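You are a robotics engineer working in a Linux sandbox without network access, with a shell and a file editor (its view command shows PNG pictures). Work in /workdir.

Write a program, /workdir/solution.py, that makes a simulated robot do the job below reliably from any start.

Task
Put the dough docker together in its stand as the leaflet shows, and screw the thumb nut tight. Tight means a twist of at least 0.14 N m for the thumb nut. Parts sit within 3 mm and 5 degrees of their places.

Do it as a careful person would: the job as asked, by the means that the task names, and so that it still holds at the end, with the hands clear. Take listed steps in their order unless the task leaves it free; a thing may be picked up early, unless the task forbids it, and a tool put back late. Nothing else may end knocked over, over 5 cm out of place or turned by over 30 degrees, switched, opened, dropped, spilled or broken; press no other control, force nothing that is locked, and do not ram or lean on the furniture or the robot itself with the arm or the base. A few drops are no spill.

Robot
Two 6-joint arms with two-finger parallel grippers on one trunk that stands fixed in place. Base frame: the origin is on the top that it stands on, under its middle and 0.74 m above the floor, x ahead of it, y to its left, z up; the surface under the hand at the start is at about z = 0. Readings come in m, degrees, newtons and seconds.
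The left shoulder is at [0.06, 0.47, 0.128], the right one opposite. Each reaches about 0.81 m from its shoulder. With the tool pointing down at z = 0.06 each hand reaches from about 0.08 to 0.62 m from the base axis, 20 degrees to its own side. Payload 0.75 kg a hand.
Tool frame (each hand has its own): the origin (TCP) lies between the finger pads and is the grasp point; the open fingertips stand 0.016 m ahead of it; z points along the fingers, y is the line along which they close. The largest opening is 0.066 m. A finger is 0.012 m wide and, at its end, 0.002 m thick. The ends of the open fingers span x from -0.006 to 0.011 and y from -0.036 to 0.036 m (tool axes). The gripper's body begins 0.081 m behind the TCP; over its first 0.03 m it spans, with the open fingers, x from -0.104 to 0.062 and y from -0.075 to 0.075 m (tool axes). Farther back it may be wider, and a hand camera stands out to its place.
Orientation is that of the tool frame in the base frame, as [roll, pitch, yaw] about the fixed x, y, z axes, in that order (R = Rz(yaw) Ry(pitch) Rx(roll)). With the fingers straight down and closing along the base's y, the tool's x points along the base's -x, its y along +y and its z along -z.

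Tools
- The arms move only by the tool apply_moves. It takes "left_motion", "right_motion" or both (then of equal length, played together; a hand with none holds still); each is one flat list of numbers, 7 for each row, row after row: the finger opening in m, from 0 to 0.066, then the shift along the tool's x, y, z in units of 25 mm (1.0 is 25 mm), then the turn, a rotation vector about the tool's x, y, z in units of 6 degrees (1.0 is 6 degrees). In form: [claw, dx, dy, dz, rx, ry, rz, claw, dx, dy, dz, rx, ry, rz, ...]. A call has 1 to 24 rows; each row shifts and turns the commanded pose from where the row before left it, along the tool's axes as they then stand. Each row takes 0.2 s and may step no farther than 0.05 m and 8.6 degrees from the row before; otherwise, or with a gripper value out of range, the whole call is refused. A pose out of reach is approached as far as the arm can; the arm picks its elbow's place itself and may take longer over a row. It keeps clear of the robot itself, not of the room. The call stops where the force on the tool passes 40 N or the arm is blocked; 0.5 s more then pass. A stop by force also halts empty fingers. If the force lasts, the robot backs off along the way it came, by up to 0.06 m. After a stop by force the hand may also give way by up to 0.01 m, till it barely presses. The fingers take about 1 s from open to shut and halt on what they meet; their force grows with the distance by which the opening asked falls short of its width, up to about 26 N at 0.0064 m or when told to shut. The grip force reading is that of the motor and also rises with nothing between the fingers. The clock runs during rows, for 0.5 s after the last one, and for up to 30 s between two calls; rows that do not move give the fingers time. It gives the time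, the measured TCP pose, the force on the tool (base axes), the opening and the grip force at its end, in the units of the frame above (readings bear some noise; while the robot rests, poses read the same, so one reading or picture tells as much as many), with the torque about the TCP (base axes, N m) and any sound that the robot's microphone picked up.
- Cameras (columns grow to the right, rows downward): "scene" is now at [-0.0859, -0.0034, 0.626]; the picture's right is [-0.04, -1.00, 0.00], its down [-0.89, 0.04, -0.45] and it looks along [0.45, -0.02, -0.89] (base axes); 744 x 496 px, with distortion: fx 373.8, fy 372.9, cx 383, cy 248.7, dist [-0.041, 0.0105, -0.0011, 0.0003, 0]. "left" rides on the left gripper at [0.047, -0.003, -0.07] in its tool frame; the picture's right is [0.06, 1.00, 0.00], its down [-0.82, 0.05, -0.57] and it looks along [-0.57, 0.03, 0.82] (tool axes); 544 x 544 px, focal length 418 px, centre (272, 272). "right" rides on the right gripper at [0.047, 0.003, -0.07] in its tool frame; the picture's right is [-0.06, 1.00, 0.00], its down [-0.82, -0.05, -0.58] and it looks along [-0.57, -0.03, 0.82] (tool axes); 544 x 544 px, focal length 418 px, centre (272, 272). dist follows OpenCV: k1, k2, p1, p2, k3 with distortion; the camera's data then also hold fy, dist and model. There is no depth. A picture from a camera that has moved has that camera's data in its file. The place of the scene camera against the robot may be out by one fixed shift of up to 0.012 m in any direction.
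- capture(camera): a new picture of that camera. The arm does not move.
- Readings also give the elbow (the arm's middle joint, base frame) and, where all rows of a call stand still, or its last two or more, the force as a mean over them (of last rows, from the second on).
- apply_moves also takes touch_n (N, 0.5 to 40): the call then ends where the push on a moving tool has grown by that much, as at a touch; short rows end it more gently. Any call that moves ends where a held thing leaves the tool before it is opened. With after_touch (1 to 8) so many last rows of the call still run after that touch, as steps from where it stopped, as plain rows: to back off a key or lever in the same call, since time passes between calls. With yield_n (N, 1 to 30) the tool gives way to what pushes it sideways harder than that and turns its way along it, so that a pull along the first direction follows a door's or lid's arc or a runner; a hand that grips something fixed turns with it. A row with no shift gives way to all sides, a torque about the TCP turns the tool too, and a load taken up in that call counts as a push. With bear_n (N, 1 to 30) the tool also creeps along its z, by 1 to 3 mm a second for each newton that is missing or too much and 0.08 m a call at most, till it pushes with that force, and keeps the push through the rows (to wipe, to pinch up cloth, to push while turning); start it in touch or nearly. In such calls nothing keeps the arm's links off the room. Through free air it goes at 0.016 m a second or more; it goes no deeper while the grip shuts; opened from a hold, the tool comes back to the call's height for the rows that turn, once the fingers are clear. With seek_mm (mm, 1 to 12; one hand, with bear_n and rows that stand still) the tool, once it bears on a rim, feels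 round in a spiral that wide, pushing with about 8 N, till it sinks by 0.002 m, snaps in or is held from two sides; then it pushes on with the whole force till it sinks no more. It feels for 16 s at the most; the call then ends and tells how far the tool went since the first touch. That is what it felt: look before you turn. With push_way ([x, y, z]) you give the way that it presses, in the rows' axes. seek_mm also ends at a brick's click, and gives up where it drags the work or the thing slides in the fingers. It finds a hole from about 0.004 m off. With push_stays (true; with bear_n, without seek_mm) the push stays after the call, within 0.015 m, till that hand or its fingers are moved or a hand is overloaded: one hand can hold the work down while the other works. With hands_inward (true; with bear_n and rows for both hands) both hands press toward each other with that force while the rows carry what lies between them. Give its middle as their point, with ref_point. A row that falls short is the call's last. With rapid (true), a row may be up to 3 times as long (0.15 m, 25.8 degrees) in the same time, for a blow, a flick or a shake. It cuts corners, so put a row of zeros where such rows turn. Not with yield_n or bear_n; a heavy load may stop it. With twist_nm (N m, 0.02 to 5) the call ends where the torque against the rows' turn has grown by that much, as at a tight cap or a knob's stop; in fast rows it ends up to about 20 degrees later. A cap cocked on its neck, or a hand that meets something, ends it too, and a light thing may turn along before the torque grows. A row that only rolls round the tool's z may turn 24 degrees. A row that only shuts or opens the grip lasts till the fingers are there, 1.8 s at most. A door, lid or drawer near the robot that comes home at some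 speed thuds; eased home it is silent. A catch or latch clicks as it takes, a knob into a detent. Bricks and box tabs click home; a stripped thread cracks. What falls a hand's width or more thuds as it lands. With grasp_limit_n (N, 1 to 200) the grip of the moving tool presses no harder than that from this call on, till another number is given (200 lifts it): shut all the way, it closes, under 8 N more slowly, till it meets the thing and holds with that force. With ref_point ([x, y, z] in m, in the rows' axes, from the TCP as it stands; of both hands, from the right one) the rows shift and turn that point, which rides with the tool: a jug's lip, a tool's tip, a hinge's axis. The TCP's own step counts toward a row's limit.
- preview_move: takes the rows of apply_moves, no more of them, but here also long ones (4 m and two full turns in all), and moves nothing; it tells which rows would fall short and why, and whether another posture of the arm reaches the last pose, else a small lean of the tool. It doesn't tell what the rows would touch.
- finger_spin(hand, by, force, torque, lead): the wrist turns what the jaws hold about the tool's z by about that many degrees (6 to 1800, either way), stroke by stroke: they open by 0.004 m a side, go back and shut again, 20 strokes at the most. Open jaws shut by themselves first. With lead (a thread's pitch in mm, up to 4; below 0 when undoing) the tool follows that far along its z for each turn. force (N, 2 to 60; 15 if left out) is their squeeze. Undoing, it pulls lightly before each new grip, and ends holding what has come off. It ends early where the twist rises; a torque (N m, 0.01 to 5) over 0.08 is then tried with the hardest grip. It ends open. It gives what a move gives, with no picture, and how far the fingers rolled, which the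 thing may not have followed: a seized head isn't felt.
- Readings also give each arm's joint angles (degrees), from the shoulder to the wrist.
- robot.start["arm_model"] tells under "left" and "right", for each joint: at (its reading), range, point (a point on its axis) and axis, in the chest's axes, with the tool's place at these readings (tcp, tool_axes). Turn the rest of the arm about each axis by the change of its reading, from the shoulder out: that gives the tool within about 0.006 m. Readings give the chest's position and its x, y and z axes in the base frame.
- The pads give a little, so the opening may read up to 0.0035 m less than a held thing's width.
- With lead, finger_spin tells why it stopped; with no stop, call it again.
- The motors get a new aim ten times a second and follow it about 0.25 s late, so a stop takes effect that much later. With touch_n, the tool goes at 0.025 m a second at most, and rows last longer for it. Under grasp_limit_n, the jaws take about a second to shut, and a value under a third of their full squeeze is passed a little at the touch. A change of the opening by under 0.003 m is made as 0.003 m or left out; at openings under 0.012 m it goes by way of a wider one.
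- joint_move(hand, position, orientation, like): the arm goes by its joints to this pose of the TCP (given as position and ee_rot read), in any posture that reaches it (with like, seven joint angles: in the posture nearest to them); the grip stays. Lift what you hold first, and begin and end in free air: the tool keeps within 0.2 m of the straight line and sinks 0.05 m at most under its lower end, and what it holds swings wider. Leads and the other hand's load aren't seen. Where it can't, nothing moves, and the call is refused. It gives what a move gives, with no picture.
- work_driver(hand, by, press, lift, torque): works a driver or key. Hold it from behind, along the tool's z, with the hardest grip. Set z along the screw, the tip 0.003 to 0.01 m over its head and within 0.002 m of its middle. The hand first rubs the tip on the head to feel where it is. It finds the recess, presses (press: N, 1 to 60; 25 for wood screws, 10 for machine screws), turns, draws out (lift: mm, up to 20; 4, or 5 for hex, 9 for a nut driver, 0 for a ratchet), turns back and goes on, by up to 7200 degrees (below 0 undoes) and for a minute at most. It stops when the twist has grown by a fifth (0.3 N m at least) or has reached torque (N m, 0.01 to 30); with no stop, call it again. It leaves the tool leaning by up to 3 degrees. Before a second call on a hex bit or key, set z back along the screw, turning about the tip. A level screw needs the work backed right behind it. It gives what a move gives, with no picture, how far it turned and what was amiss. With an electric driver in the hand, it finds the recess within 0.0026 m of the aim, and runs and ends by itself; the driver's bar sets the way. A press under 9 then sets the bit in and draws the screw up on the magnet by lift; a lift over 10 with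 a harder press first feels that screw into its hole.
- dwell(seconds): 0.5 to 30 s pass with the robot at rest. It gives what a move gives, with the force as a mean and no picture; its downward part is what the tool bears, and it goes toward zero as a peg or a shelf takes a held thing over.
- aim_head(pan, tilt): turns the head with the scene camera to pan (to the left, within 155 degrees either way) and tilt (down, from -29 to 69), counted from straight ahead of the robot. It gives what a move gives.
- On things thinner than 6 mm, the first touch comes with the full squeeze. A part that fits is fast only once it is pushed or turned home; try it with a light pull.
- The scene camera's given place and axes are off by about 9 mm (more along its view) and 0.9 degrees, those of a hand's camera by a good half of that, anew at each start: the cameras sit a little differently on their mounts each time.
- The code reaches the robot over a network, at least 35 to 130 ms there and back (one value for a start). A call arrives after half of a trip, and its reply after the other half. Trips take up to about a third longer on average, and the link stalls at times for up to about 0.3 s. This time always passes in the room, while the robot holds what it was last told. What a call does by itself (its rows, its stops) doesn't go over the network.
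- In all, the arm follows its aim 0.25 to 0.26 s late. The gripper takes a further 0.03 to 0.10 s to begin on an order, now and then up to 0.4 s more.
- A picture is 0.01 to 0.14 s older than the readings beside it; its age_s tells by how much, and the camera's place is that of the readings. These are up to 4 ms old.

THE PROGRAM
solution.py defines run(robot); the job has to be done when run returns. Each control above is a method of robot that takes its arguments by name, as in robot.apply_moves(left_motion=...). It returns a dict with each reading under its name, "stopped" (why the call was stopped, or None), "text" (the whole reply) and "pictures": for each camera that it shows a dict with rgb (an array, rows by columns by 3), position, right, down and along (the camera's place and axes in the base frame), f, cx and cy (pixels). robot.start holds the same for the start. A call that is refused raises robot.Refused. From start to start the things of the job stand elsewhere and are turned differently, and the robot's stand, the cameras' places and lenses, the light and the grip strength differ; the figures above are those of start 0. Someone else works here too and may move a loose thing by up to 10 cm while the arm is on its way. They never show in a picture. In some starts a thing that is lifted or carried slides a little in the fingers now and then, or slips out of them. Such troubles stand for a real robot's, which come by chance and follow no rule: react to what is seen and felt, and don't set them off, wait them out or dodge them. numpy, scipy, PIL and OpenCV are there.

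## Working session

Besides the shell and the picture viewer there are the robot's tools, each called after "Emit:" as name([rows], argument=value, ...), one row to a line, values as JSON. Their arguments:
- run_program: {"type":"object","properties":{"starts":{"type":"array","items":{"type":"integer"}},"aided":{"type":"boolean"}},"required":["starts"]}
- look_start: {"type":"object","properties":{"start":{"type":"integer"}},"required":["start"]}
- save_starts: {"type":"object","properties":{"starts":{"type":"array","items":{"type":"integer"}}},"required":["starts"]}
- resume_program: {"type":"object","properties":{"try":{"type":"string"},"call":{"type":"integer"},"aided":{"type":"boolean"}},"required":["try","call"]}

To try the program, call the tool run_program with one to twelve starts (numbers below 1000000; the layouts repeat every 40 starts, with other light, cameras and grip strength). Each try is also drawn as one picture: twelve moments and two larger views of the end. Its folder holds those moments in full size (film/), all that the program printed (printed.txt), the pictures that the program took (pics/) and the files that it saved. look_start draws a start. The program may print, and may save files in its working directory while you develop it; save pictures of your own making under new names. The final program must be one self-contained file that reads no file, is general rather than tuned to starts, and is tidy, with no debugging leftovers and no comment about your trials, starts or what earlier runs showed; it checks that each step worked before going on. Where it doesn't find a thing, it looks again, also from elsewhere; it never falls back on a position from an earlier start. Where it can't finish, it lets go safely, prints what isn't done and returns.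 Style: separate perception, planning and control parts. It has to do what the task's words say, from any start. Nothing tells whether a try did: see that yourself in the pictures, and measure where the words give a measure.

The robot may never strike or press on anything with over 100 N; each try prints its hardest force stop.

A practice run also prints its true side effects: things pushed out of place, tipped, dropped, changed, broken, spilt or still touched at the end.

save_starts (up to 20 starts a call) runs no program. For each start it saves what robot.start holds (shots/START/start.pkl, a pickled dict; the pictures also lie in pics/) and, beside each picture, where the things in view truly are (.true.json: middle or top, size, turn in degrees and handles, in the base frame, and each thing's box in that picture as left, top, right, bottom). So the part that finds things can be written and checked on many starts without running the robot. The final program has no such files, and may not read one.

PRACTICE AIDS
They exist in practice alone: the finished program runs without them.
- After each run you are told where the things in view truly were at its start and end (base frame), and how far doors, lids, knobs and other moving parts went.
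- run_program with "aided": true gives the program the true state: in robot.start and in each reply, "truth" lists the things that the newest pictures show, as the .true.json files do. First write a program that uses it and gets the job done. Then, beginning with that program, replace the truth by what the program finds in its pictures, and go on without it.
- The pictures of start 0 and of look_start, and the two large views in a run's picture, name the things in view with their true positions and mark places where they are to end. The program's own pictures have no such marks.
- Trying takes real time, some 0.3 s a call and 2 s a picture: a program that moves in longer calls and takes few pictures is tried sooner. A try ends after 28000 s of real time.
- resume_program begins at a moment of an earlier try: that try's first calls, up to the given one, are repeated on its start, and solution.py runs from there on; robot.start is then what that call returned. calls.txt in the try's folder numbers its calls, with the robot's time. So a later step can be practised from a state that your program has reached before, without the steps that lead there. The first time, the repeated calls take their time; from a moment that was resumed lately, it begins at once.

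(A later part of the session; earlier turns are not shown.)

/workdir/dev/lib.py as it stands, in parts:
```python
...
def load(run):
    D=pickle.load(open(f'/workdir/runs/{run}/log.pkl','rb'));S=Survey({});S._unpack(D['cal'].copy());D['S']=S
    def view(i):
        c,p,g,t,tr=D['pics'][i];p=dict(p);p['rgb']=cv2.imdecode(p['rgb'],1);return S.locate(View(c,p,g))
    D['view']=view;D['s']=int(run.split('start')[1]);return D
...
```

```bash
cd /workdir/dev; cat src/45_survey.py src/50_parts.py src/55_poses.py; cat lib.py mont.py
```

```text
# =============================================================================
# Perception: the fixtures, and the robot's own errors measured against them
# =============================================================================

# Weights on red, green and blue under which each fixture is brighter than the table.
TINTS = {"blue": (-1, 0, 1), "yellow": (0.3, 0.7, -1), "stand": (-1, 0, 0.7), "leaflet": (-1, 0, 1.2),
         "fingers": (-0.4, -0.4, -0.4)}
BODIES = ("blue", "yellow", "stand", "leaflet")


def tinted(view, name):
    return view.image @ np.array(TINTS[name], np.float32)


def body_outline(name, eye):
    """A fixture's outline in its own frame, running anticlockwise as the eye sees it."""
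    if name == "leaflet":
        half, top = LEAFLET_WIDTH / 2, 0.6 * np.array([LEAFLET_RUN, 0, LEAFLET_HEIGHT])
        corners = np.array([top + half * EY, half * EY, -half * EY, top - half * EY])
        return polyline(zip(corners, corners[1:]), 0.008)
    length, width, height = SLABS[name]
    corners = np.array([[1, 1, 0], [-1, 1, 0], [-1, -1, 0], [1, -1, 0], [1, 1, 0]]) * (length / 2, width / 2, 0)
    edges = []
    for a, b in zip(corners, corners[1:]):
        lift = EZ * (0 if np.cross(b - a, EZ) @ (eye - a) > 0 else height)
        edges.append((a + lift, b + lift))
    return polyline(edges, 0.005)


def fingers_outline(gap):
    left, right = finger_corners(-1, gap)[::-1], finger_corners(1, gap)
    return polyline(list(zip(left, left[1:])) + list(zip(right, right[1:])), 0.0015)


def outline_contrast(view, image, frames, outline, offset, cap):
    """For each trial frame (in the camera's axes), how clearly the image falls across an outline."""
    scores = []
    for frame in frames:
        px, normals = edge_normals(view, frame, *outline)
        step = sample(image, px - offset * normals) - sample(image, px + offset * normals)
        scores.append(np.mean(np.clip(step, -cap / 3, cap) * view.in_frame(px)))
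    return np.array(scores)


def search_body(view, name, xs, ys, yaws):
    """The best place for a fixture on a grid, and its score from 0 to 1."""
    places = np.array(list(itertools.product(xs, ys, yaws)))
    outline = body_outline(name, flat_pose(*places.mean(0)).inv @ view.pose.p)
    image = cv2.GaussianBlur(tinted(view, name), (0, 0), 1.5)
    scores = outline_contrast(view, image, [view.pose.inv @ flat_pose(*p) for p in places], outline, 4, 25)
    return places[scores.argmax()], scores.max() / 25


def find_fixtures(view):
    """Rough places (x, y, yaw) of the boards, the stand and the leaflet; None if one is missing."""
    red, green, blue = np.moveaxis(view.image + 4, 2, 0)
    masks = {"blue": blue > 1.25 * red, "yellow": (green > 1.45 * blue) & (red < 1.35 * green)}
    places = {}
    span = np.arange(-1, 1.01, 0.25)
    for name, mask in masks.items():
        rows, columns = np.nonzero(cv2.erode(mask.astype(np.uint8), np.ones((5, 5))))
        spots = view.on_level(np.c_[columns, rows], BOARD_HEIGHT)
        spots = spots[(np.abs(spots[:, 0] - 0.15) < 0.3) & (np.abs(spots[:, 1]) < 0.45)]
        if len(spots) < 500:
            return None
        x, y = np.median(spots[:, :2], axis=0)
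        places[name], _ = search_body(view, name, x + 0.024 * span, y + 0.024 * span, np.arange(-21, 22, 3) * DEG)
    x, y = (places["blue"][:2] + places["yellow"][:2]) / 2
    places["stand"], stand_score = search_body(view, "stand", x + np.arange(-0.06, 0.12, 0.006),
                                               y + np.arange(-0.05, 0.05, 0.008), np.arange(-15, 16, 3) * DEG)
    places["leaflet"], _ = search_body(view, "leaflet", places["stand"][0] + np.arange(0.07, 0.2, 0.008),
                                       y + np.arange(-0.17, 0.17, 0.01), np.arange(-12, 13, 2) * DEG)
    return places if stand_score > 0.3 else None


def find_mount(views):
    """The camera's shift on its mount, from where the open fingers show in its pictures."""
    view = views[0]
    image = np.min([tinted(v, "fingers") for v in views], axis=0)
    steps = np.arange(-14, 14.1, 2) * MM
    shifts = np.array(list(itertools.product(steps, steps, steps[::2])))
    frames = [CAMERA_MOUNT[view.camera].shifted(shift).inv for shift in shifts]
    return shifts[outline_contrast(view, image, frames, fingers_outline(view.gap), 6, 40).argmax()]


class Survey:
    """The true poses of all cameras and the places of the fixtures, fitted together."""

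    SCENE_SIGMA = np.r_[[0.9 * DEG] * 3, [9 * MM] * 3]

    def __init__(self, places):
        self.arms = {hand: ArmModel(hand) for hand in HANDS}
        self.scene_error = np.zeros(6)
        self.places = places

    def frame(self, name):
        return flat_pose(*self.places[name])

    def floor(self, point):
        """The height of whatever flat thing lies under a point."""
        under = [z for name, (x, y, z) in SLABS.items() if np.all(np.abs(self.frame(name).inv @ point)[:2] < (x / 2, y / 2))]
        return max(under, default=0.0)

    def locate(self, view):
        """Give a view its true camera pose."""
        if view.camera == "scene":
            view.pose = view.given.nudged(self.scene_error)
        else:
            arm = self.arms[view.camera]
            view.mount, view.pose = arm.mount, arm.tool(view.q) @ arm.mount
        return view

    def _pack(self):
        return np.concatenate([self.arms[h].errors for h in HANDS] + [self.scene_error]
                              + [self.places[b] for b in BODIES])

    def _unpack(self, x):
        size = len(ArmModel.SIGMA)
        self.arms = {hand: ArmModel(hand, x[k * size:(k + 1) * size]) for k, hand in enumerate(HANDS)}
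        self.scene_error = x[2 * size:2 * size + 6]
        self.places = dict(zip(BODIES, x[2 * size + 6:].reshape(-1, 3)))

    def _in_camera(self, view, name):
        return view.mount.inv if name == "fingers" else view.pose.inv @ self.frame(name)

    def _match(self, view, name, reach):
        """Outline points of a body, the edges found for them and their normals."""
        frame = self._in_camera(view, name)
        points, tangents = fingers_outline(view.gap) if name == "fingers" else body_outline(name, frame.inv.p)
        px, normals = edge_normals(view, frame, points, tangents)
        keep = view.in_frame(px) if name == "fingers" else view.sees(px, 5) & ((frame @ points)[:, 2] > 0.03)
        if keep.sum() < 8:
            return None
        found, strength = find_edges(tinted(view, name), px[keep], normals[keep], reach)
        strong = strength > max(4, 0.4 * np.percentile(strength, 70))
        return view, name, points[keep][strong], found[strong], normals[keep][strong]

    def fit(self, views, reaches):
        """Fit everything to the edges in the views; gives each hand's share of edges that agree."""
        sigma = np.r_[ArmModel.SIGMA, ArmModel.SIGMA, self.SCENE_SIGMA, np.tile([0.05, 0.05, 0.2], len(BODIES))]
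        x = self._pack()
        mean = np.where(np.arange(len(x)) < len(x) - 3 * len(BODIES), 0, x)

        def residuals(trial):
            self._unpack(trial)
            for view in views:
                self.locate(view)
            return np.concatenate([np.sum((v.pixels(self._in_camera(v, name) @ points) - found) * normals, 1)
                                   for v, name, points, found, normals in matches])

        for reach in reaches:
            matches = []
            for view in map(self.locate, views):
                names = BODIES if view.camera == "scene" else BODIES[:3] + ("fingers",)
                limits = {name: min(reach, 10) if name == "fingers" or view.camera == "scene" else reach for name in names}
                matches += filter(None, (self._match(view, name, limits[name]) for name in names))
            for _ in range(2):
                x = least_squares_step(residuals, x, sigma / 2, mean, scale=max(0.6, reach / 5))
            errors = residuals(x)
        cameras = np.concatenate([[view.camera] * len(points) for view, _, points, _, _ in matches])
        self.last = [(m[0], m[1], e) for m, e in zip(matches, np.split(errors, np.cumsum([len(m[2]) for m in matches])))]  # DEV
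        return {hand: np.mean(np.abs(errors[cameras == hand]) < 1.5) for hand in HANDS if hand in cameras}

    def calibrate(self, views):
        for hand in HANDS:
            errors = np.zeros(len(ArmModel.SIGMA))
            errors[9:12] = find_mount([v for v in views if v.camera == hand])
            self.arms[hand] = ArmModel(hand, errors)
        return self.fit(views, (50, 40, 25, 15, 8, 5, 3, 3))


# =============================================================================
# Perception: the loose parts
# =============================================================================

def standing_out(kind, image):
    """A one-channel image in which a kind of part is brighter than the boards and the table."""
    red, green, blue = np.moveaxis(image, -1, 0)
    low, high = np.minimum(np.minimum(red, green), blue), np.maximum(np.maximum(red, green), blue)
    if kind is WHEEL:
        return 1.4 * low - high
    if kind is BUSH:
        return 0.8 * low - 1.1 * high
    if kind is RING:
        return red - 1.4 * green + 0.1 * blue
    return red - 1.3 * green - 0.25 * blue


def colour_fit(kind, image, brightness):
    """From 0 to 1, how well each pixel's colour suits a kind of part."""
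    red, green, blue = np.moveaxis(np.log(np.maximum(image, 0) + 8), -1, 0)
    redness, yellowness, lightness = red - green, green - blue, green - np.log(brightness)

    def above(value, low, high):
        return np.clip((value - low) / (high - low), 0, 1)

    if kind is RING:
        return above(redness - 0.5 * yellowness, 0.15, 0.4)
    if kind is NUT:
        return above(yellowness, 0.3, 0.55) * above(yellowness - redness, 0, 0.2)
    neutral = above(-np.abs(red - blue), -0.45, -0.25)
    return neutral * (above(lightness, -0.25, 0) if kind is WHEEL else above(-lightness, -0.05, 0.15))


class Plan:
    """A view redrawn as a map of the table."""

    CELL, LEVEL = 1.5 * MM, 0.014

    def __init__(self, view):
        xs, ys = np.arange(-0.16, 0.46, self.CELL), np.arange(-0.56, 0.56, self.CELL)
        self.points = np.stack(np.broadcast_arrays(xs[:, None], ys, self.LEVEL), -1)
        px = view.project(self.points)
        self.seen = view.sees(px).astype(np.float32)
        self.image = sample(view.image, px)
        self.brightness = 10 + (cv2.blur(self.image[..., 1] * self.seen, (81, 81))
                                / (cv2.blur(self.seen, (81, 81)) + 1e-3))
        red = colour_fit(RING, self.image, self.brightness) * self.seen
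        self.cloth = cv2.dilate((cv2.blur(red, (41, 41)) > 0.25).astype(np.uint8), np.ones((25, 25))) > 0

    def spots(self, kind):
        """The places where a disc of the kind's size and colour stands out all round."""
        offsets = np.arange(-26, 27) * self.CELL
        radius, angle = np.hypot(offsets[:, None], offsets), np.arctan2(offsets[:, None], offsets)

        def mean_over(image, mask):
            return cv2.filter2D(image, -1, (mask / mask.sum()).astype(np.float32))

        signal = standing_out(kind, self.image)
        core = (radius < 0.85 * kind.hub) & (radius > (0 if kind.hub < 0.014 else 0.005))
        around = (radius > kind.radius + 0.003) & (radius < kind.radius + 0.01)
        sectors = [mean_over(signal, around & (np.abs(wrap(angle - k * math.pi / 4)) < math.pi / 8)) for k in range(8)]
        contrast = (mean_over(signal, core) - np.sort(sectors, axis=0)[5:7].mean(0)) / self.brightness
        score = contrast * mean_over(colour_fit(kind, self.image, self.brightness), core) * self.seen * ~self.cloth
        peaks = (score == cv2.dilate(score, (radius < 1.5 * kind.radius).astype(np.uint8))) & (score > 0.03)
        return [Part(kind, Pose(point), float(value)) for point, value in zip(self.points[peaks], score[peaks])]

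    def parts(self):
        """Everything that may be a part, the clearest first."""
        found = []
        for part in sorted((spot for kind in KINDS for spot in self.spots(kind)), key=lambda spot: -spot.support):
            if all(np.linalg.norm(part.pose.p - other.pose.p) > other.kind.radius + 0.004 for other in found):
                found.append(part)
        return found


# =============================================================================
# Perception: the exact pose of a part, and the axle's tip
# =============================================================================

def circle(count):
    return np.array([heading(angle) for angle in np.arange(count) * 2 * math.pi / count])


RIM, BORE_RIM, PINS = circle(48), circle(20), circle(12)


def rims(kind, eye):
    """Each circular edge of a part: its points, their outward directions, and how many of its two faces the eye sees."""
    slopes = unit(np.diff(kind.profile, axis=0))
    for (radius, z), before, after in zip(kind.profile[1:], slopes, slopes[1:]):
        normals = [RIM * slope[1] - EZ * slope[0] for slope in (before, after)]
        outwards = unit(normals[0] + normals[1])
        points = RIM * radius + EZ * z - 0.0002 * outwards
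        yield points, outwards, sum(np.sum(normal * (eye - points), axis=1) > 0 for normal in normals)


def silhouette(kind, eye):
    """Points on a part's outer outline and their anticlockwise tangents, all in its own frame."""
    if kind is WHEEL:
        across = unit(np.cross(PINS, eye))
        pieces = [(PINS * reach + side * girth * across, PINS - side * 0.14 * across, side * across) for side in (-1, 1)
                  for reach, girth in ((0.0185, 0.0025), (0.0212, 0.0021), (0.0238, 0.00175))]
        pieces.append((PINS * kind.radius, across, PINS))
    else:
        pieces = [(points[faces == 1], np.cross(EZ, RIM[faces == 1]), out[faces == 1]) for points, out, faces in rims(kind, eye)]
        aside = np.hypot(eye[0], eye[1])
        for side in (-1, 1) if aside > 0.3 * abs(eye[2]) else ():
            out = np.tile(heading(math.atan2(eye[1], eye[0]) + side * math.acos(kind.hub / aside)), (3, 1))
            pieces.append((out * kind.hub + np.outer(np.linspace(*kind.profile[1:3, 1], 5)[1:4], EZ), np.tile(EZ, (3, 1)), out))
    points, tangents, outwards = (np.vstack(column) for column in zip(*pieces))
    tangents = tangents * np.sign(np.sum(tangents * np.cross(eye - points, outwards), axis=1))[:, None]
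    if kind is WHEEL:
        sight = (eye - points) / abs(eye[2])
        over_hub = np.min([np.hypot(*(points + sight * z)[:, :2].T) for z in (-0.006, 0.006)], axis=0) < 0.016
        points, tangents = points[~over_hub], tangents[~over_hub]
    return points, tangents


def face_lines(kind, eye):
    """Points and tangents on the circles that show within a part's outline."""
    side = math.copysign(1, eye[2])
    edge, _, faces = list(rims(kind, eye))[int(side > 0)]
    points = edge[faces >= (1 if kind is WHEEL else 2)][::2]
    if abs(eye[2]) > 0.35 * np.linalg.norm(eye) and (kind is not NUT or side < 0):
        points = np.vstack([points, BORE_RIM * BORE_RADIUS + EZ * side * (kind.height / 2 - 0.001)])
    return points, unit(np.cross(EZ, points))


class Sighting:
    """A view in which one part is looked for. `camera` is its pose in the frame that the part is sought in."""

    def __init__(self, view, kind, camera=None):
        self.view, self.kind, self.camera = view, kind, camera or view.pose
        self.signal = view.image if kind is NUT else standing_out(kind, view.image)
        self.faint = 1 + 0.012 * np.median(view.image[::8, ::8, 1])

    def edges(self, pose, reach):
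        """Model points, the edges found for them, their normals, and how many points were in sight."""
        frame = self.camera.inv @ pose
        found, count = [], 0
        for outline, image in ((silhouette, self.signal), (face_lines, self.view.image)):
            points, tangents = outline(self.kind, frame.inv.p)
            px, normals = edge_normals(self.view, frame, points, tangents)
            keep = self.view.sees(px)
            edges, strength = find_edges(image, px[keep], normals[keep], reach)
            strong = strength > self.faint
            found.append((points[keep][strong], edges[strong], normals[keep][strong]))
            count += keep.sum()
        return *(np.vstack(column) for column in zip(*found)), count

    def contradicts(self, pose):
        """Whether the nut shows a hole where this pose has its dome, or none where it has its hole."""
        frame = self.camera.inv @ pose
        facing = unit(frame.inv.p)[2]
        face = EZ * math.copysign(NUT.height / 2, facing)
        middle, around = (np.median(sample(self.view.image[..., 0], self.view.pixels(frame @ (face + RIM * radius))))
                          for radius in (0.0018, 0.007))
        return abs(facing) > 0.35 and (middle < 0.5 * around) != (facing < 0)

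    def search(self, point, spread, poses):
        """For each trial attitude the best place across the line of sight, as (score, pose)."""
        depth = (self.camera.inv @ point)[2]
        scale = self.view.f / depth
        steps = np.arange(-spread, spread + 1e-4, 0.0011) * scale
        shifts = np.array(list(itertools.product(steps, steps)))
        blurred = cv2.GaussianBlur(self.signal, (0, 0), 0.0003 * scale)
        cap, results = 12 * self.faint, []
        for attitude in poses:
            frame = self.camera.inv @ Pose(point, attitude)
            px, normals = edge_normals(self.view, frame, *silhouette(self.kind, frame.inv.p))
            keep = self.view.sees(px)
            inner, outer = (sample(blurred, (px + side * 0.0008 * scale * normals)[keep] + shifts[:, None]) for side in (-1, 1))
            step = np.linalg.norm(inner - outer, axis=2) if inner.ndim == 3 else inner - outer
            scores = np.clip(step, -cap, cap).sum(1) / (keep.sum() + 8) / cap
            shift = self.camera.R[:, :2] @ shifts[scores.argmax()] / scale
            results.append((scores.max(), Pose(point + shift, attitude)))
        return sorted(results, key=lambda result: -result[0])


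def refine(sightings, pose, sigma, reaches=(6, 4, 2.5, 2)):
    """Fit a part's pose to the edges in some sightings, near a first guess with these standard errors.

    All sightings but the last may be shifted a little, so that the answer suits the hand where it now is.
    """
    x = np.zeros(6 + 2 * (len(sightings) - 1))
    sigma = np.r_[sigma, np.full(len(x) - 6, 0.001)]

    def placed(trial, k):
        shift = sightings[k].camera.R[:, :2] @ np.r_[trial[6:], 0, 0][2 * k:2 * k + 2]
        return pose.nudged(trial[:6]).shifted(shift)

    def residuals(trial):
        return np.concatenate([np.sum((s.view.pixels((s.camera.inv @ placed(trial, k)) @ points) - edges) * normals, 1)
                               for k, (s, (points, edges, normals, _)) in enumerate(zip(sightings, matches))])

    for reach in reaches:
        matches = [s.edges(placed(x, k), reach) for k, s in enumerate(sightings)]
        for _ in range(2):
            x = least_squares_step(residuals, x, sigma / 3, scale=max(0.6, reach / 4))
    support = np.sum(np.exp(-residuals(x) ** 2 / 1.5)) / (sum(match[3] for match in matches) + 3)
    kind, pose = sightings[0].kind, pose.nudged(x[:6])
    return Part(kind, pose, support * (0.6 if kind is NUT and any(s.contradicts(pose) for s in sightings) else 1))


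def trial_attitudes(kind):
    tilts = {WHEEL: (22, 40), NUT: (22, 40, 62, 90, 150)}.get(kind, (22, 40, 62, 90))
    axes = [np.eye(3)] + [rot(heading(turn * DEG) * tilt * DEG) for tilt in tilts for turn in range(0, 360, 30)]
    spins = np.arange(6) * PIN_PITCH / 6 if kind is WHEEL else (0,)
    return [axis @ rot(EZ * spin) for axis in axes for spin in spins]


LOOSE = np.r_[[20 * DEG] * 3, 0.008, 0.008, 0.003]
LYING_FLAT = np.r_[0.01 * DEG, 0.01 * DEG, 10 * DEG, 0.008, 0.008, 0.0003]


def measure_part(views, kind, point, floor):
    """The pose of a part that lies within some millimetres of a point; `floor` gives the height under a point."""
    sightings = [Sighting(view, kind) for view in views]
    guesses = [pose for s in sightings for _, pose in s.search(point, 0.011, trial_attitudes(kind))[:4]]
    part = max((refine(sightings, pose, LOOSE) for pose in guesses), key=lambda fitted: fitted.support)
    turned = refine(sightings, part.pose @ TURNED_OVER, LOOSE)
    part = max(part, turned, key=lambda fitted: fitted.support if kind is NUT else fitted.pose.axis[2])
    point = np.r_[part.pose.p[:2], floor(part.pose.p) + kind.height / 2]
    level = sightings[-1].search(point, 0.006, trial_attitudes(kind)[:6 if kind is WHEEL else 1])[0][1]
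    flat = refine(sightings, Pose(np.r_[level.p[:2], point[2]], level.R), LYING_FLAT)
    flat.free = part  # DEV
    return flat if part.tilt < FLAT or flat.support > 0.93 * part.support else part


def find_tip(view, guess, spread):
    """The middle of the axle's flat end, an even disc with a rim, and how clearly it shows."""
    steps = np.arange(-spread, spread + 1e-4, 0.0003)
    centres = guess + np.array(list(itertools.product(steps, steps, [0])))

    def shades(radius):
        return sample(view.image, view.project(centres[:, None] + radius * RIM[::2]))

    face = np.concatenate([shades(0.0005), shades(0.0014), shades(TIP_RADIUS - 0.0007)], axis=1)
    shade = face.mean(1, keepdims=True)
    unevenness = np.linalg.norm(face - shade, axis=2).mean(1)
    rim = np.sqrt(np.linalg.norm(shades(TIP_RADIUS + 0.0004) - shades(TIP_RADIUS - 0.0003), axis=2)).mean(1) ** 2
    clarity = rim / (unevenness + 3) * view.sees(view.project(centres))
    best, x = centres[clarity.argmax()], np.zeros(2)
    px, normals = edge_normals(view, view.pose.inv, best + TIP_RADIUS * RIM, np.cross(EZ, RIM))
    edges, strength = find_edges(view.image, px, normals, 1.5)
    keep = strength > 0.4 * np.median(strength)
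    for _ in range(3):
        x = least_squares_step(lambda t: np.sum((view.project(best + np.r_[t, 0] + TIP_RADIUS * RIM) - edges) * normals, 1)[keep],
                               x, [0.0003] * 2, scale=0.6)
    return best + np.r_[x, 0], float(clarity.max())


import glob,pickle,json,sys,time
sys.path.insert(0,'/workdir/dev')
_src=''.join(open(f).read() for f in sorted(glob.glob('/workdir/dev/src/*.py')))
open('/workdir/dev/_all.py','w').write(_src)
from _all import *
import _all
from mont import mont
np.set_printoptions(precision=4,suppress=True,linewidth=170)
def bgr(v,g=1.0): return (255*(np.clip(v.image[:,:,::-1],0,255)/255)**g).astype(np.uint8).copy()
def dots(im,px,c=(0,255,0),k=1):
    for p in np.asarray(px).reshape(-1,2):
        if abs(p).max()<5000: cv2.circle(im,(int(((p[0]+0.5)*k-0.5)*16),int(((p[1]+0.5)*k-0.5)*16)),14,c,-1,cv2.LINE_AA,4)
def truth(s): return json.load(open(f'/workdir/shots/{s%40}/pics/000_scene.true.json'))['things']
def start(s): return pickle.load(open(f'/workdir/shots/{s}/start.pkl','rb'))
def true_parts(s):
    T=truth(s);out=[]
    S=true_survey(s)
    for t in T:
        k=[k for k in KINDS if k.name==t['name']]
        if not k: continue
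        c=np.array(t['centre']);R=rot(EZ*t['yaw']*DEG)
        if t['tilt']>3:
            best=None
            for n in ('blue','yellow'):
                F=S.frame(n);l=F.inv@c;h=np.array(SLABS[n][:2])/2
                d=np.abs(l[:2])-h;i=np.argmax(d)
                if best is None or d[i]<best[0]: best=(d[i],F.R[:,i]*np.sign(l[i]))
            R=rot(np.cross(EZ,best[1])*t['tilt']*DEG)@R
        out.append(Part(k[0],Pose(c,R)))
    return out
def true_survey(s):
    cal=pickle.load(open('/workdir/dev/scene_cal.pkl','rb'));S=Survey({});S._unpack(cal[s%40].copy());T=truth(s)
    for n in ('blue','yellow','stand','leaflet'):
        t=[t for t in T if n in t['name']]
        if t:
            t=t[0];yaw=wrap(t['yaw']*DEG+math.pi/2,math.pi)
            S.places[n]=np.r_[np.array(t['centre'][:2])-(heading(yaw)[:2]*0.0965 if n=='leaflet' else 0),yaw]
    return S
def load(run):
    D=pickle.load(open(f'/workdir/runs/{run}/log.pkl','rb'));S=Survey({});S._unpack(D['cal'].copy());D['S']=S
    def view(i):
        c,p,g,t,tr=D['pics'][i];p=dict(p);p['rgb']=cv2.imdecode(p['rgb'],1);return S.locate(View(c,p,g))
    D['view']=view;D['s']=int(run.split('start')[1]);return D
def runs(n): return sorted((r.split('/')[-1] for r in glob.glob(f'/workdir/runs/{n:03d}_start*')),key=lambda r:int(r.split('start')[1]))
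def draw_part(v,part,camera=None,r=60,k=2,text=''):
    fr=(camera or v.pose).inv@part.pose;c=v.pixels(fr.p)
    im=cv2.resize(cv2.getRectSubPix(bgr(v),(2*r,2*r),tuple(map(float,c))),None,fx=k,fy=k,interpolation=cv2.INTER_CUBIC)
    for o,col in ((silhouette,(0,255,0)),(face_lines,(255,0,255))):
        px=v.pixels(fr@o(part.kind,fr.inv.p)[0]);dots(im,px[v.sees(px)]-c+r-0.5,col,k)
    cv2.putText(im,text,(2,12),0,0.42,(0,0,0),3);cv2.putText(im,text,(2,12),0,0.42,(255,255,255),1)
    return im
import sys,cv2,numpy as np
def mont(files,out,cols=3,scale=1.0,label=True):
    ims=[]
    for f in files:
        im=cv2.imread(f) if isinstance(f,str) else f
        if label and isinstance(f,str): cv2.putText(im,f.split('/')[-1][:-4],(5,20),0,0.6,(0,255,0),2)
        ims.append(im)
    H=max(i.shape[0] for i in ims);W=max(i.shape[1] for i in ims)
    rows=(len(ims)+cols-1)//cols
    M=np.zeros((H*rows,W*cols,3),np.uint8)
    for k,i in enumerate(ims): M[k//cols*H:k//cols*H+i.shape[0],k%cols*W:k%cols*W+i.shape[1]]=i
    if scale!=1: M=cv2.resize(M,None,fx=scale,fy=scale,interpolation=cv2.INTER_AREA if scale<1 else cv2.INTER_CUBIC)
    cv2.imwrite(out,M)
if __name__=='__main__':
    mont(sys.argv[3:],'/workdir/view/a.png',int(sys.argv[1]),float(sys.argv[2]))
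```

```bash
cd /workdir; ls runs/012_start9 runs/012_start9/film | head -50; cat runs/012_start9/printed.txt | head; ls runs/012_start9/pics | wc -l
```

```text
runs/012_start9:
arms.pkl
calls.txt
film
film.png
log.pkl
pics
printed.txt
say.txt
solution.py

runs/012_start9/film:
00_0s.png
01_27s.png
02_57s.png
03_82s.png
04_102s.png
05_132s.png
06_179s.png
07_228s.png
08_286s.png
09_360s.png
10_468s.png
11_566s.png
212
```

View /workdir/runs/012_start9/film.png

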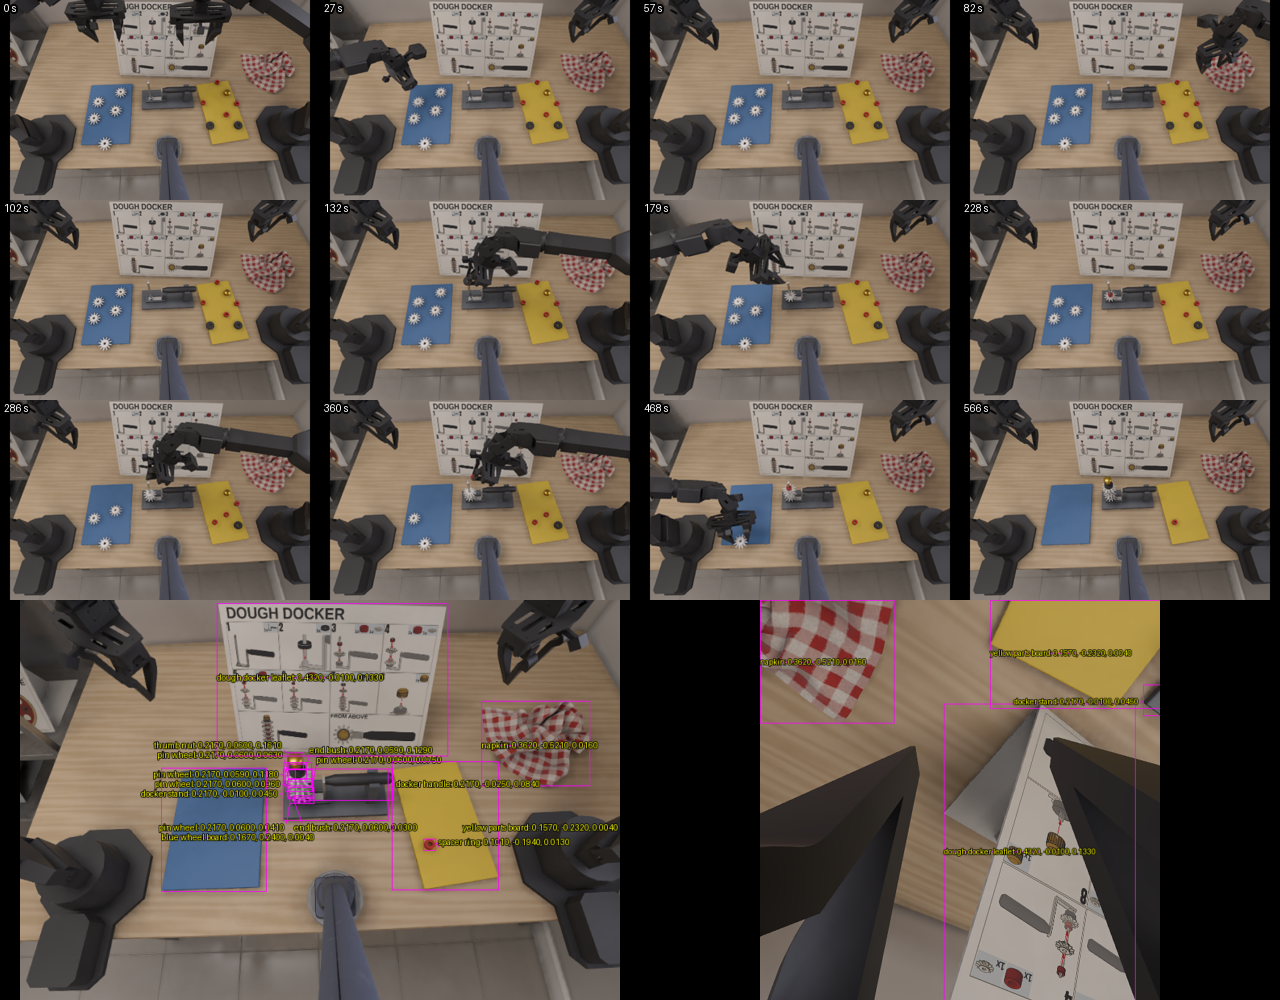

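```bash
cd /workdir/dev; cat > t7.py <<'E'
from lib import *
for r in ('012_start9','012_start1'):
    D=load(r);last={}
    for i,(c,p,g,t,tr) in enumerate(D['pics']):
        if not isinstance(tr,list): continue
        for th in tr:
            if any(k in th['name'] for k in ('board','stand','handle')):
                v=(tuple(th['centre']),th['yaw'],th['tilt'])
                if last.get(th['name'])!=v and th['name'] in last: print(r,i,c,round(t),th['name'],last[th['name']],'->',v)
                last[th['name']]=v
E
python3 t7.py; grep -v settle ../runs/012_start1/say.txt | cut -c1-150
```

```text
012_start9 25 right 138 docker handle ((0.217, -0.024, 0.084), -90.0, 0) -> ((0.217, -0.025, 0.084), -90.0, 0)
012_start9 31 left 173 docker handle ((0.217, -0.025, 0.084), -90.0, 0) -> ((0.217, -0.024, 0.084), -90.0, 0)
012_start9 39 right 223 docker handle ((0.217, -0.024, 0.084), -90.0, 0) -> ((0.217, -0.025, 0.084), -90.0, 0)
012_start9 45 left 256 docker handle ((0.217, -0.025, 0.084), -90.0, 0) -> ((0.217, -0.024, 0.084), -90.0, 0)
012_start9 52 right 292 docker handle ((0.217, -0.024, 0.084), -90.0, 0) -> ((0.217, -0.023, 0.084), -90.0, 0)
012_start9 53 right 298 docker handle ((0.217, -0.023, 0.084), -90.0, 0) -> ((0.217, -0.024, 0.084), -90.0, 0)
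012_start9 67 right 372 docker handle ((0.217, -0.024, 0.084), -90.0, 0) -> ((0.217, -0.025, 0.084), -90.0, 0)
012_start9 73 left 405 docker handle ((0.217, -0.025, 0.084), -90.0, 0) -> ((0.217, -0.024, 0.084), -90.0, 0)
012_start9 101 right 557 docker handle ((0.217, -0.024, 0.084), -90.0, 0) -> ((0.217, -0.025, 0.084), -90.0, 0)
012_start1 25 right 141 docker handle ((0.167, -0.024, 0.084), -90.0, 0) -> ((0.167, -0.025, 0.084), -90.0, 0)
012_start1 35 right 195 yellow parts board ((0.108, -0.238, 0.004), -88.0, 0) -> ((0.108, -0.239, 0.004), -88.0, 0)
012_start1 38 right 208 docker handle ((0.167, -0.025, 0.084), -90.0, 0) -> ((0.167, -0.025, 0.084), -90.0, 1)
012_start1 39 right 213 docker handle ((0.167, -0.025, 0.084), -90.0, 1) -> ((0.167, -0.025, 0.084), -90.0, 0)
012_start1 45 left 247 docker handle ((0.167, -0.025, 0.084), -90.0, 0) -> ((0.168, -0.025, 0.084), -91.0, 1)
012_start1 46 left 255 docker handle ((0.168, -0.025, 0.084), -91.0, 1) -> ((0.167, -0.025, 0.084), -90.0, 0)
012_start1 49 right 271 yellow parts board ((0.108, -0.239, 0.004), -88.0, 0) -> ((0.109, -0.244, 0.004), -87.0, 0)
012_start1 52 right 287 docker handle ((0.167, -0.025, 0.084), -90.0, 0) -> ((0.168, -0.025, 0.084), -90.0, 1)
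012_start1 53 right 293 docker handle ((0.168, -0.025, 0.084), -90.0, 1) -> ((0.167, -0.025, 0.084), -90.0, 0)
012_start1 59 left 326 docker handle ((0.167, -0.025, 0.084), -90.0, 0) -> ((0.167, -0.024, 0.084), -90.0, 0)
100 #18 cal {'left': np.float64(0.968421052631579), 'right': np.float64(0.9351381838691484)} 19 cpu 3.8 t 100.3
108 #19 ===== end bush [  92.5 -174.3   12.4] tilt 0 s0.80
112 #20 again [-0.6  0.7 -0.1] s0.87
115 #20   line [-0.6  1.  -2.3]
116 #20 gap 30.8 24.0 expect end bush p[ 2.2 -0.8 14.9] lean 29.9 roll 0.2 s0.00
119 #21 held end bush p[ 1.8  0.  15. ] lean 28.8 roll 1.0 s0.83 gap 30.8 ([0.098, -0.172, 0.058], 0) tilt 1.2
124 #22 at axle [ 66.  26.  65.  27.  79. 105.] end bush p[ 2.  -0.  14.6] lean 28.5 roll 1.0 s0.78 tip [1.1 0.6 0. ] 17.2
126 #22   line [-0.7  0.2 -4.7]
133 #23   down 0.008 [ 0.7  0.3 -0.3] [4.8, 11.5, 2.4]
134 #23   down 0.014 [ 0.8 -0.1  1.8] [-2.9, -7.1, -1.2]
134 #24   in end bush p[ 2.   0.  14.6] lean 27.6 roll 2.0 s0.81 ([0.167, 0.06, 0.15], 2)
136 #24   down 0.024 [ 0.2 -0.7 -3.3] [4.7, 12.2, 1.9]
137 #24   down 0.034 [-0.3  0.1 -2.5] [4.2, 10.7, 2.6]
140 #25 released ([0.167, 0.06, 0.031], 0) expected z 0.0315 []
147 #26 ===== pin wheel [198.8 205.   14. ] tilt 0 s0.73
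150 #27 again [0.3 0.  0.1] s0.75
153 #27   line [-0.9  1.3 -2.1]
154 #27 gap 49.4 23.9 expect pin wheel p[ 3.2  0.3 13.3] lean 30.2 roll -0.2 s0.00
157 #28 held pin wheel p[ 3.2 -0.  12.7] lean 29.6 roll -0.3 s0.66 gap 49.4 ([0.201, 0.203, 0.062], 0) tilt 0.2
161 #29 at axle [ 65.  41.  40.  19. 122.  41.] pin wheel p[ 2.9 -0.1 13. ] lean 28.7 roll 0.3 s0.60 tip [ 0.3 -0.3  0. ] 8.6
164 #29   line [-0.7 -1.2 -8.5]
171 #30   down 0.008 [-0.7 -0.1 -1.9] [-1.8, 4.4, 0.7]
172 #30   down 0.014 [-1.  -0.2  1.5] [-5.0, 11.3, -2.8]
172 #31   in pin wheel p[ 2.8 -0.1 13.2] lean 28.5 roll 0.7 s0.61 ([0.168, 0.06, 0.15], 2)
174 #31   down 0.024 [-0.4  0.2 -0.3] [-0.9, 5.9, -0.6]
175 #31   down 0.034 [ 0.7  0.1 -2.7] [0.6, 0.9, 2.8]
178 #32 released ([0.166, 0.06, 0.041], 0) expected z 0.042 []
185 #33 ===== spacer ring [ 183. -296.   13.] tilt 0 s0.86
187 #34 again [-0.2 -0.4 -0.1] s0.85
190 #34   line [ 1.3 -0.3 -3.2]
191 #34 gap 19.2 24.1 expect spacer ring p[ 2.3 -0.8 13.7] lean 30.4 roll 0.2 s0.00
194 #35 held spacer ring p[ 3.1 -0.  14.1] lean 30.6 roll 0.3 s0.86 gap 19.2 ([0.185, -0.295, 0.059], 1) tilt 1.1
200 #36 at axle [ 66.  24.  69.  28.  75. 109.] spacer ring p[ 3.1 -0.  13.6] lean 30.4 roll 0.4 s0.83 tip [0.7 0.5 0. ] 20.9
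202 #36   line [-0.9 -0.8 -3.7]
205 #37   down 0.008 [-0.4  1.2 -3.3] [2.9, 4.5, 0.1]
206 #37   down 0.014 [-2.  -0.3  0.1] [1.7, 6.2, 1.7]
206 #38   in spacer ring p[ 3.2  0.1 13.5] lean 30.2 roll 0.4 s0.77 ([0.17, 0.059, 0.152], 1)
209 #38   down 0.024 [-0.5 -0.2 -1.4] [0.1, 2.5, 4.2]
210 #38   down 0.034 [ 1.3 -0.4 -2.1] [3.7, 7.9, 2.7]
212 #39 released ([0.168, 0.06, 0.052], 0) expected z 0.053000000000000005 []
219 #40 ===== pin wheel [159.7 286.7  14.1] tilt 0 s0.72
222 #41 again [0.  0.3 0.2] s0.74
225 #41   line [-0.5 -0.3 -3.2]
227 #41 gap 11.6 23.5 expect pin wheel p[ 3.3 -0.2 14.3] lean 29.8 roll -0.1 s0.00
230 #42 held pin wheel p[ 2.8 -1.  14.1] lean 28.7 roll -0.9 s0.21 gap 11.6 ([0.166, 0.283, 0.079], 93) tilt 0.7
235 #43 at axle [ 65.  40.  41.  18. 121.  41.] pin wheel p[ 3.3 -1.4 14.3] lean 28.7 roll -0.9 s0.17 tip [ 0.3 -0.4  0. ] 8.7
238 #43   line [-1.3 -0.1 -9. ]
245 #44   down 0.008 [ 0.6 -1.3  0.5] [-3.9, 9.5, 1.6]
246 #44   down 0.014 [ 0.5 -1.8 -4.7] [3.9, -5.7, 12.1]
246 #45   in pin wheel p[ 3.2 -2.  14.2] lean 28.9 roll -1.7 s0.20 ([0.171, 0.061, 0.174], 93)
248 #45   down 0.024 [  1.2  -2.1 -14. ] [2.8, -0.3, 18.6]
250 #45   down 0.034 [ 1.7 -0.8 -9.8] [1.1, 2.4, 21.2]
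254 #46 released ([0.167, 0.059, 0.041], 0) expected z 0.064 []
260 #47 ===== spacer ring [  47.3 -300.5   13. ] tilt 0 s0.84
263 #48 again [ 0.  -0.6  0. ] s0.89
266 #48   line [ 0.3 -2.  -4.2]
267 #48 gap 19.4 24.1 expect spacer ring p[ 2.1  0.4 13.6] lean 30.4 roll -0.6 s0.00
270 #49 held spacer ring p[ 2.  -0.  13.8] lean 30.3 roll -0.4 s0.88 gap 19.4 ([0.052, -0.3, 0.057], 1) tilt 0.5
275 #50 at axle [65. 36. 48. 29. 94. 95.] spacer ring p[ 2.2 -0.  13.2] lean 30.2 roll -0.3 s0.82 tip [ 1.3 -0.3  0. ] 13.4
278 #50   line [  0.    2.4 -18.3]
285 #51   down 0.008 [-1.5  1.3 -2.4] [1.4, 3.3, -0.6]
286 #51   down 0.014 [-2.7 -0.6 -4.8] [3.3, 9.4, 3.4]
286 #52   in spacer ring p[ 2.3  0.  13.1] lean 29.9 roll -0.2 s0.87 ([0.17, 0.059, 0.157], 2)
288 #52   down 0.024 [ 0.4 -0.6  0.6] [5.0, 10.0, 2.5]
290 #52   down 0.034 [ 1.1 -0.1 -2.6] [-0.9, -0.5, -1.4]
292 #53 released ([0.167, 0.06, 0.062], 0) expected z 0.075 []
299 #54 ===== pin wheel [114.9 192.7  14.1] tilt 0 s0.76
302 #55 again [0.1 0.2 0.1] s0.77
305 #55   line [-1.1  1.2 -2.5]
306 #55 gap 28.6 23.8 expect pin wheel p[ 3.   0.3 13.3] lean 29.8 roll -0.1 s0.00
309 #56 held pin wheel p[ 0.3  0.1 14.3] lean 33.6 roll 1.1 s0.56 gap 28.6 ([0.117, 0.19, 0.061], 1) tilt 4.7
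314 #57 at axle [56. 19. 77. 30. 96. 70.] pin wheel p[-0.4 -0.  15. ] lean 32.7 roll 0.9 s0.52 tip [ 0.8 -0.9  0. ] 9.0
317 #57   line [ 0.  -0.5 -7.2]
324 #58   down 0.008 [ 0.5 -0.1  1. ] [3.8, -5.6, 0.9]
325 #58   down 0.014 [-0.1 -0.9  1.5] [3.0, -5.5, 0.2]
325 #59   in pin wheel p[-1.2 -0.  16.5] lean 30.4 roll -0.1 s0.63 ([0.167, 0.061, 0.148], 4)
327 #59   down 0.024 [-0.  -0.2 -2.1] [4.0, -5.1, 2.4]
328 #59   down 0.034 [ 0.4 -0.8 -0.2] [-1.2, 2.4, 0.7]
331 #60 released ([0.167, 0.061, 0.073], 0) expected z 0.086 []
338 #61 ===== spacer ring [  47.  -189.4   13.5] tilt 13 s0.88
338 #62 again [-0.2 -0.1 -0.9] s0.89
```

```bash
cd /workdir; tail -n 14 runs/012_start9/calls.txt | cut -c1-220
python3 - <<'E'
import json
for t in json.load(open('/workdir/shots/9/pics/000_scene.true.json'))['things']: print(t)
E
```

```text
518 552.5 s apply_moves
519 553.3 s apply_moves
520 554.4 s dwell
521 554.5 s capture
522 555.3 s apply_moves
523 556.3 s apply_moves
524 557.4 s dwell
525 557.4 s capture
526 559.3 s apply_moves
527 560.7 s apply_moves
528 561.7 s dwell
529 561.8 s capture
530 561.9 s preview_move
531 566.1 s apply_moves
{'name': 'end bush', 'centre': [0.088, -0.174, 0.013], 'size': [0.032, 0.03, 0.009], 'yaw': 57.0, 'tilt': 0, 'foot_top_z': [0.008, 0.017], 'box': [486, 301, 507, 322]}
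{'name': 'pin wheel', 'centre': [0.033, 0.237, 0.014], 'size': [0.052, 0.052, 0.012], 'yaw': -39.0, 'tilt': 0, 'foot_top_z': [0.008, 0.02], 'box': [219, 340, 252, 374]}
{'name': 'spacer ring', 'centre': [0.287, -0.238, 0.013], 'size': [0.021, 0.02, 0.01], 'yaw': 76.0, 'tilt': 0, 'foot_top_z': [0.008, 0.018], 'box': [507, 198, 520, 210]}
{'name': 'pin wheel', 'centre': [0.137, 0.294, 0.014], 'size': [0.052, 0.052, 0.012], 'yaw': 156.0, 'tilt': 0, 'foot_top_z': [0.008, 0.02], 'box': [193, 279, 225, 309]}
{'name': 'spacer ring', 'centre': [0.179, -0.302, 0.013], 'size': [0.021, 0.02, 0.01], 'yaw': -7.0, 'tilt': 0, 'foot_top_z': [0.008, 0.018], 'box': [555, 250, 569, 264]}
{'name': 'pin wheel', 'centre': [0.169, 0.208, 0.014], 'size': [0.052, 0.052, 0.012], 'yaw': 83.0, 'tilt': 0, 'foot_top_z': [0.008, 0.02], 'box': [247, 260, 278, 289]}
{'name': 'spacer ring', 'centre': [0.189, -0.16, 0.013], 'size': [0.021, 0.02, 0.01], 'yaw': 29.0, 'tilt': 0, 'foot_top_z': [0.008, 0.018], 'box': [472, 248, 485, 262]}
{'name': 'pin wheel', 'centre': [0.212, 0.287, 0.014], 'size': [0.052, 0.052, 0.012], 'yaw': -90.0, 'tilt': 0, 'foot_top_z': [0.008, 0.02], 'box': [205, 239, 234, 267]}
{'name': 'spacer ring', 'centre': [0.132, -0.248, 0.013], 'size': [0.021, 0.02, 0.01], 'yaw': -75.0, 'tilt': 0, 'foot_top_z': [0.008, 0.018], 'box': [529, 278, 544, 291]}
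{'name': 'pin wheel', 'centre': [0.255, 0.193, 0.014], 'size': [0.052, 0.052, 0.012], 'yaw': -90.0, 'tilt': 0, 'foot_top_z': [0.008, 0.02], 'box': [260, 216, 290, 242]}
{'name': 'end bush', 'centre': [0.085, -0.286, 0.013], 'size': [0.032, 0.03, 0.009], 'yaw': -151.0, 'tilt': 0, 'foot_top_z': [0.008, 0.017], 'box': [555, 300, 577, 321]}
{'name': 'thumb nut', 'centre': [0.232, -0.27, 0.017], 'size': [0.026, 0.026, 0.017], 'yaw': -74.0, 'tilt': 0, 'foot_top_z': [0.008, 0.025], 'box': [529, 221, 546, 238]}
{'name': 'docker handle', 'centre': [0.217, -0.024, 0.084], 'size': [0.193, 0.024, 0.143], 'yaw': -90.0, 'tilt': 0, 'foot_top_z': [0.012, 0.155], 'box': [339, 200, 462, 249]}
{'name': 'dough docker leaflet', 'centre': [0.432, -0.01, 0.133], 'size': [0.42, 0.193, 0.265], 'yaw': -95.0, 'tilt': 0, 'foot_top_z': [0.0, 0.265], 'box': [245, 4, 529, 193]}
{'name': 'docker stand', 'centre': [0.217, -0.01, 0.045], 'size': [0.22, 0.09, 0.089], 'yaw': -90.0, 'tilt': 0, 'foot_top_z': [0.0, 0.089], 'box': [327, 209, 456, 273]}
{'name': 'blue wheel board', 'centre': [0.167, 0.24, 0.004], 'size': [0.19, 0.27, 0.008], 'yaw': -90.0, 'tilt': 0, 'foot_top_z': [0.0, 0.008], 'box': [175, 208, 305, 361]}
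```

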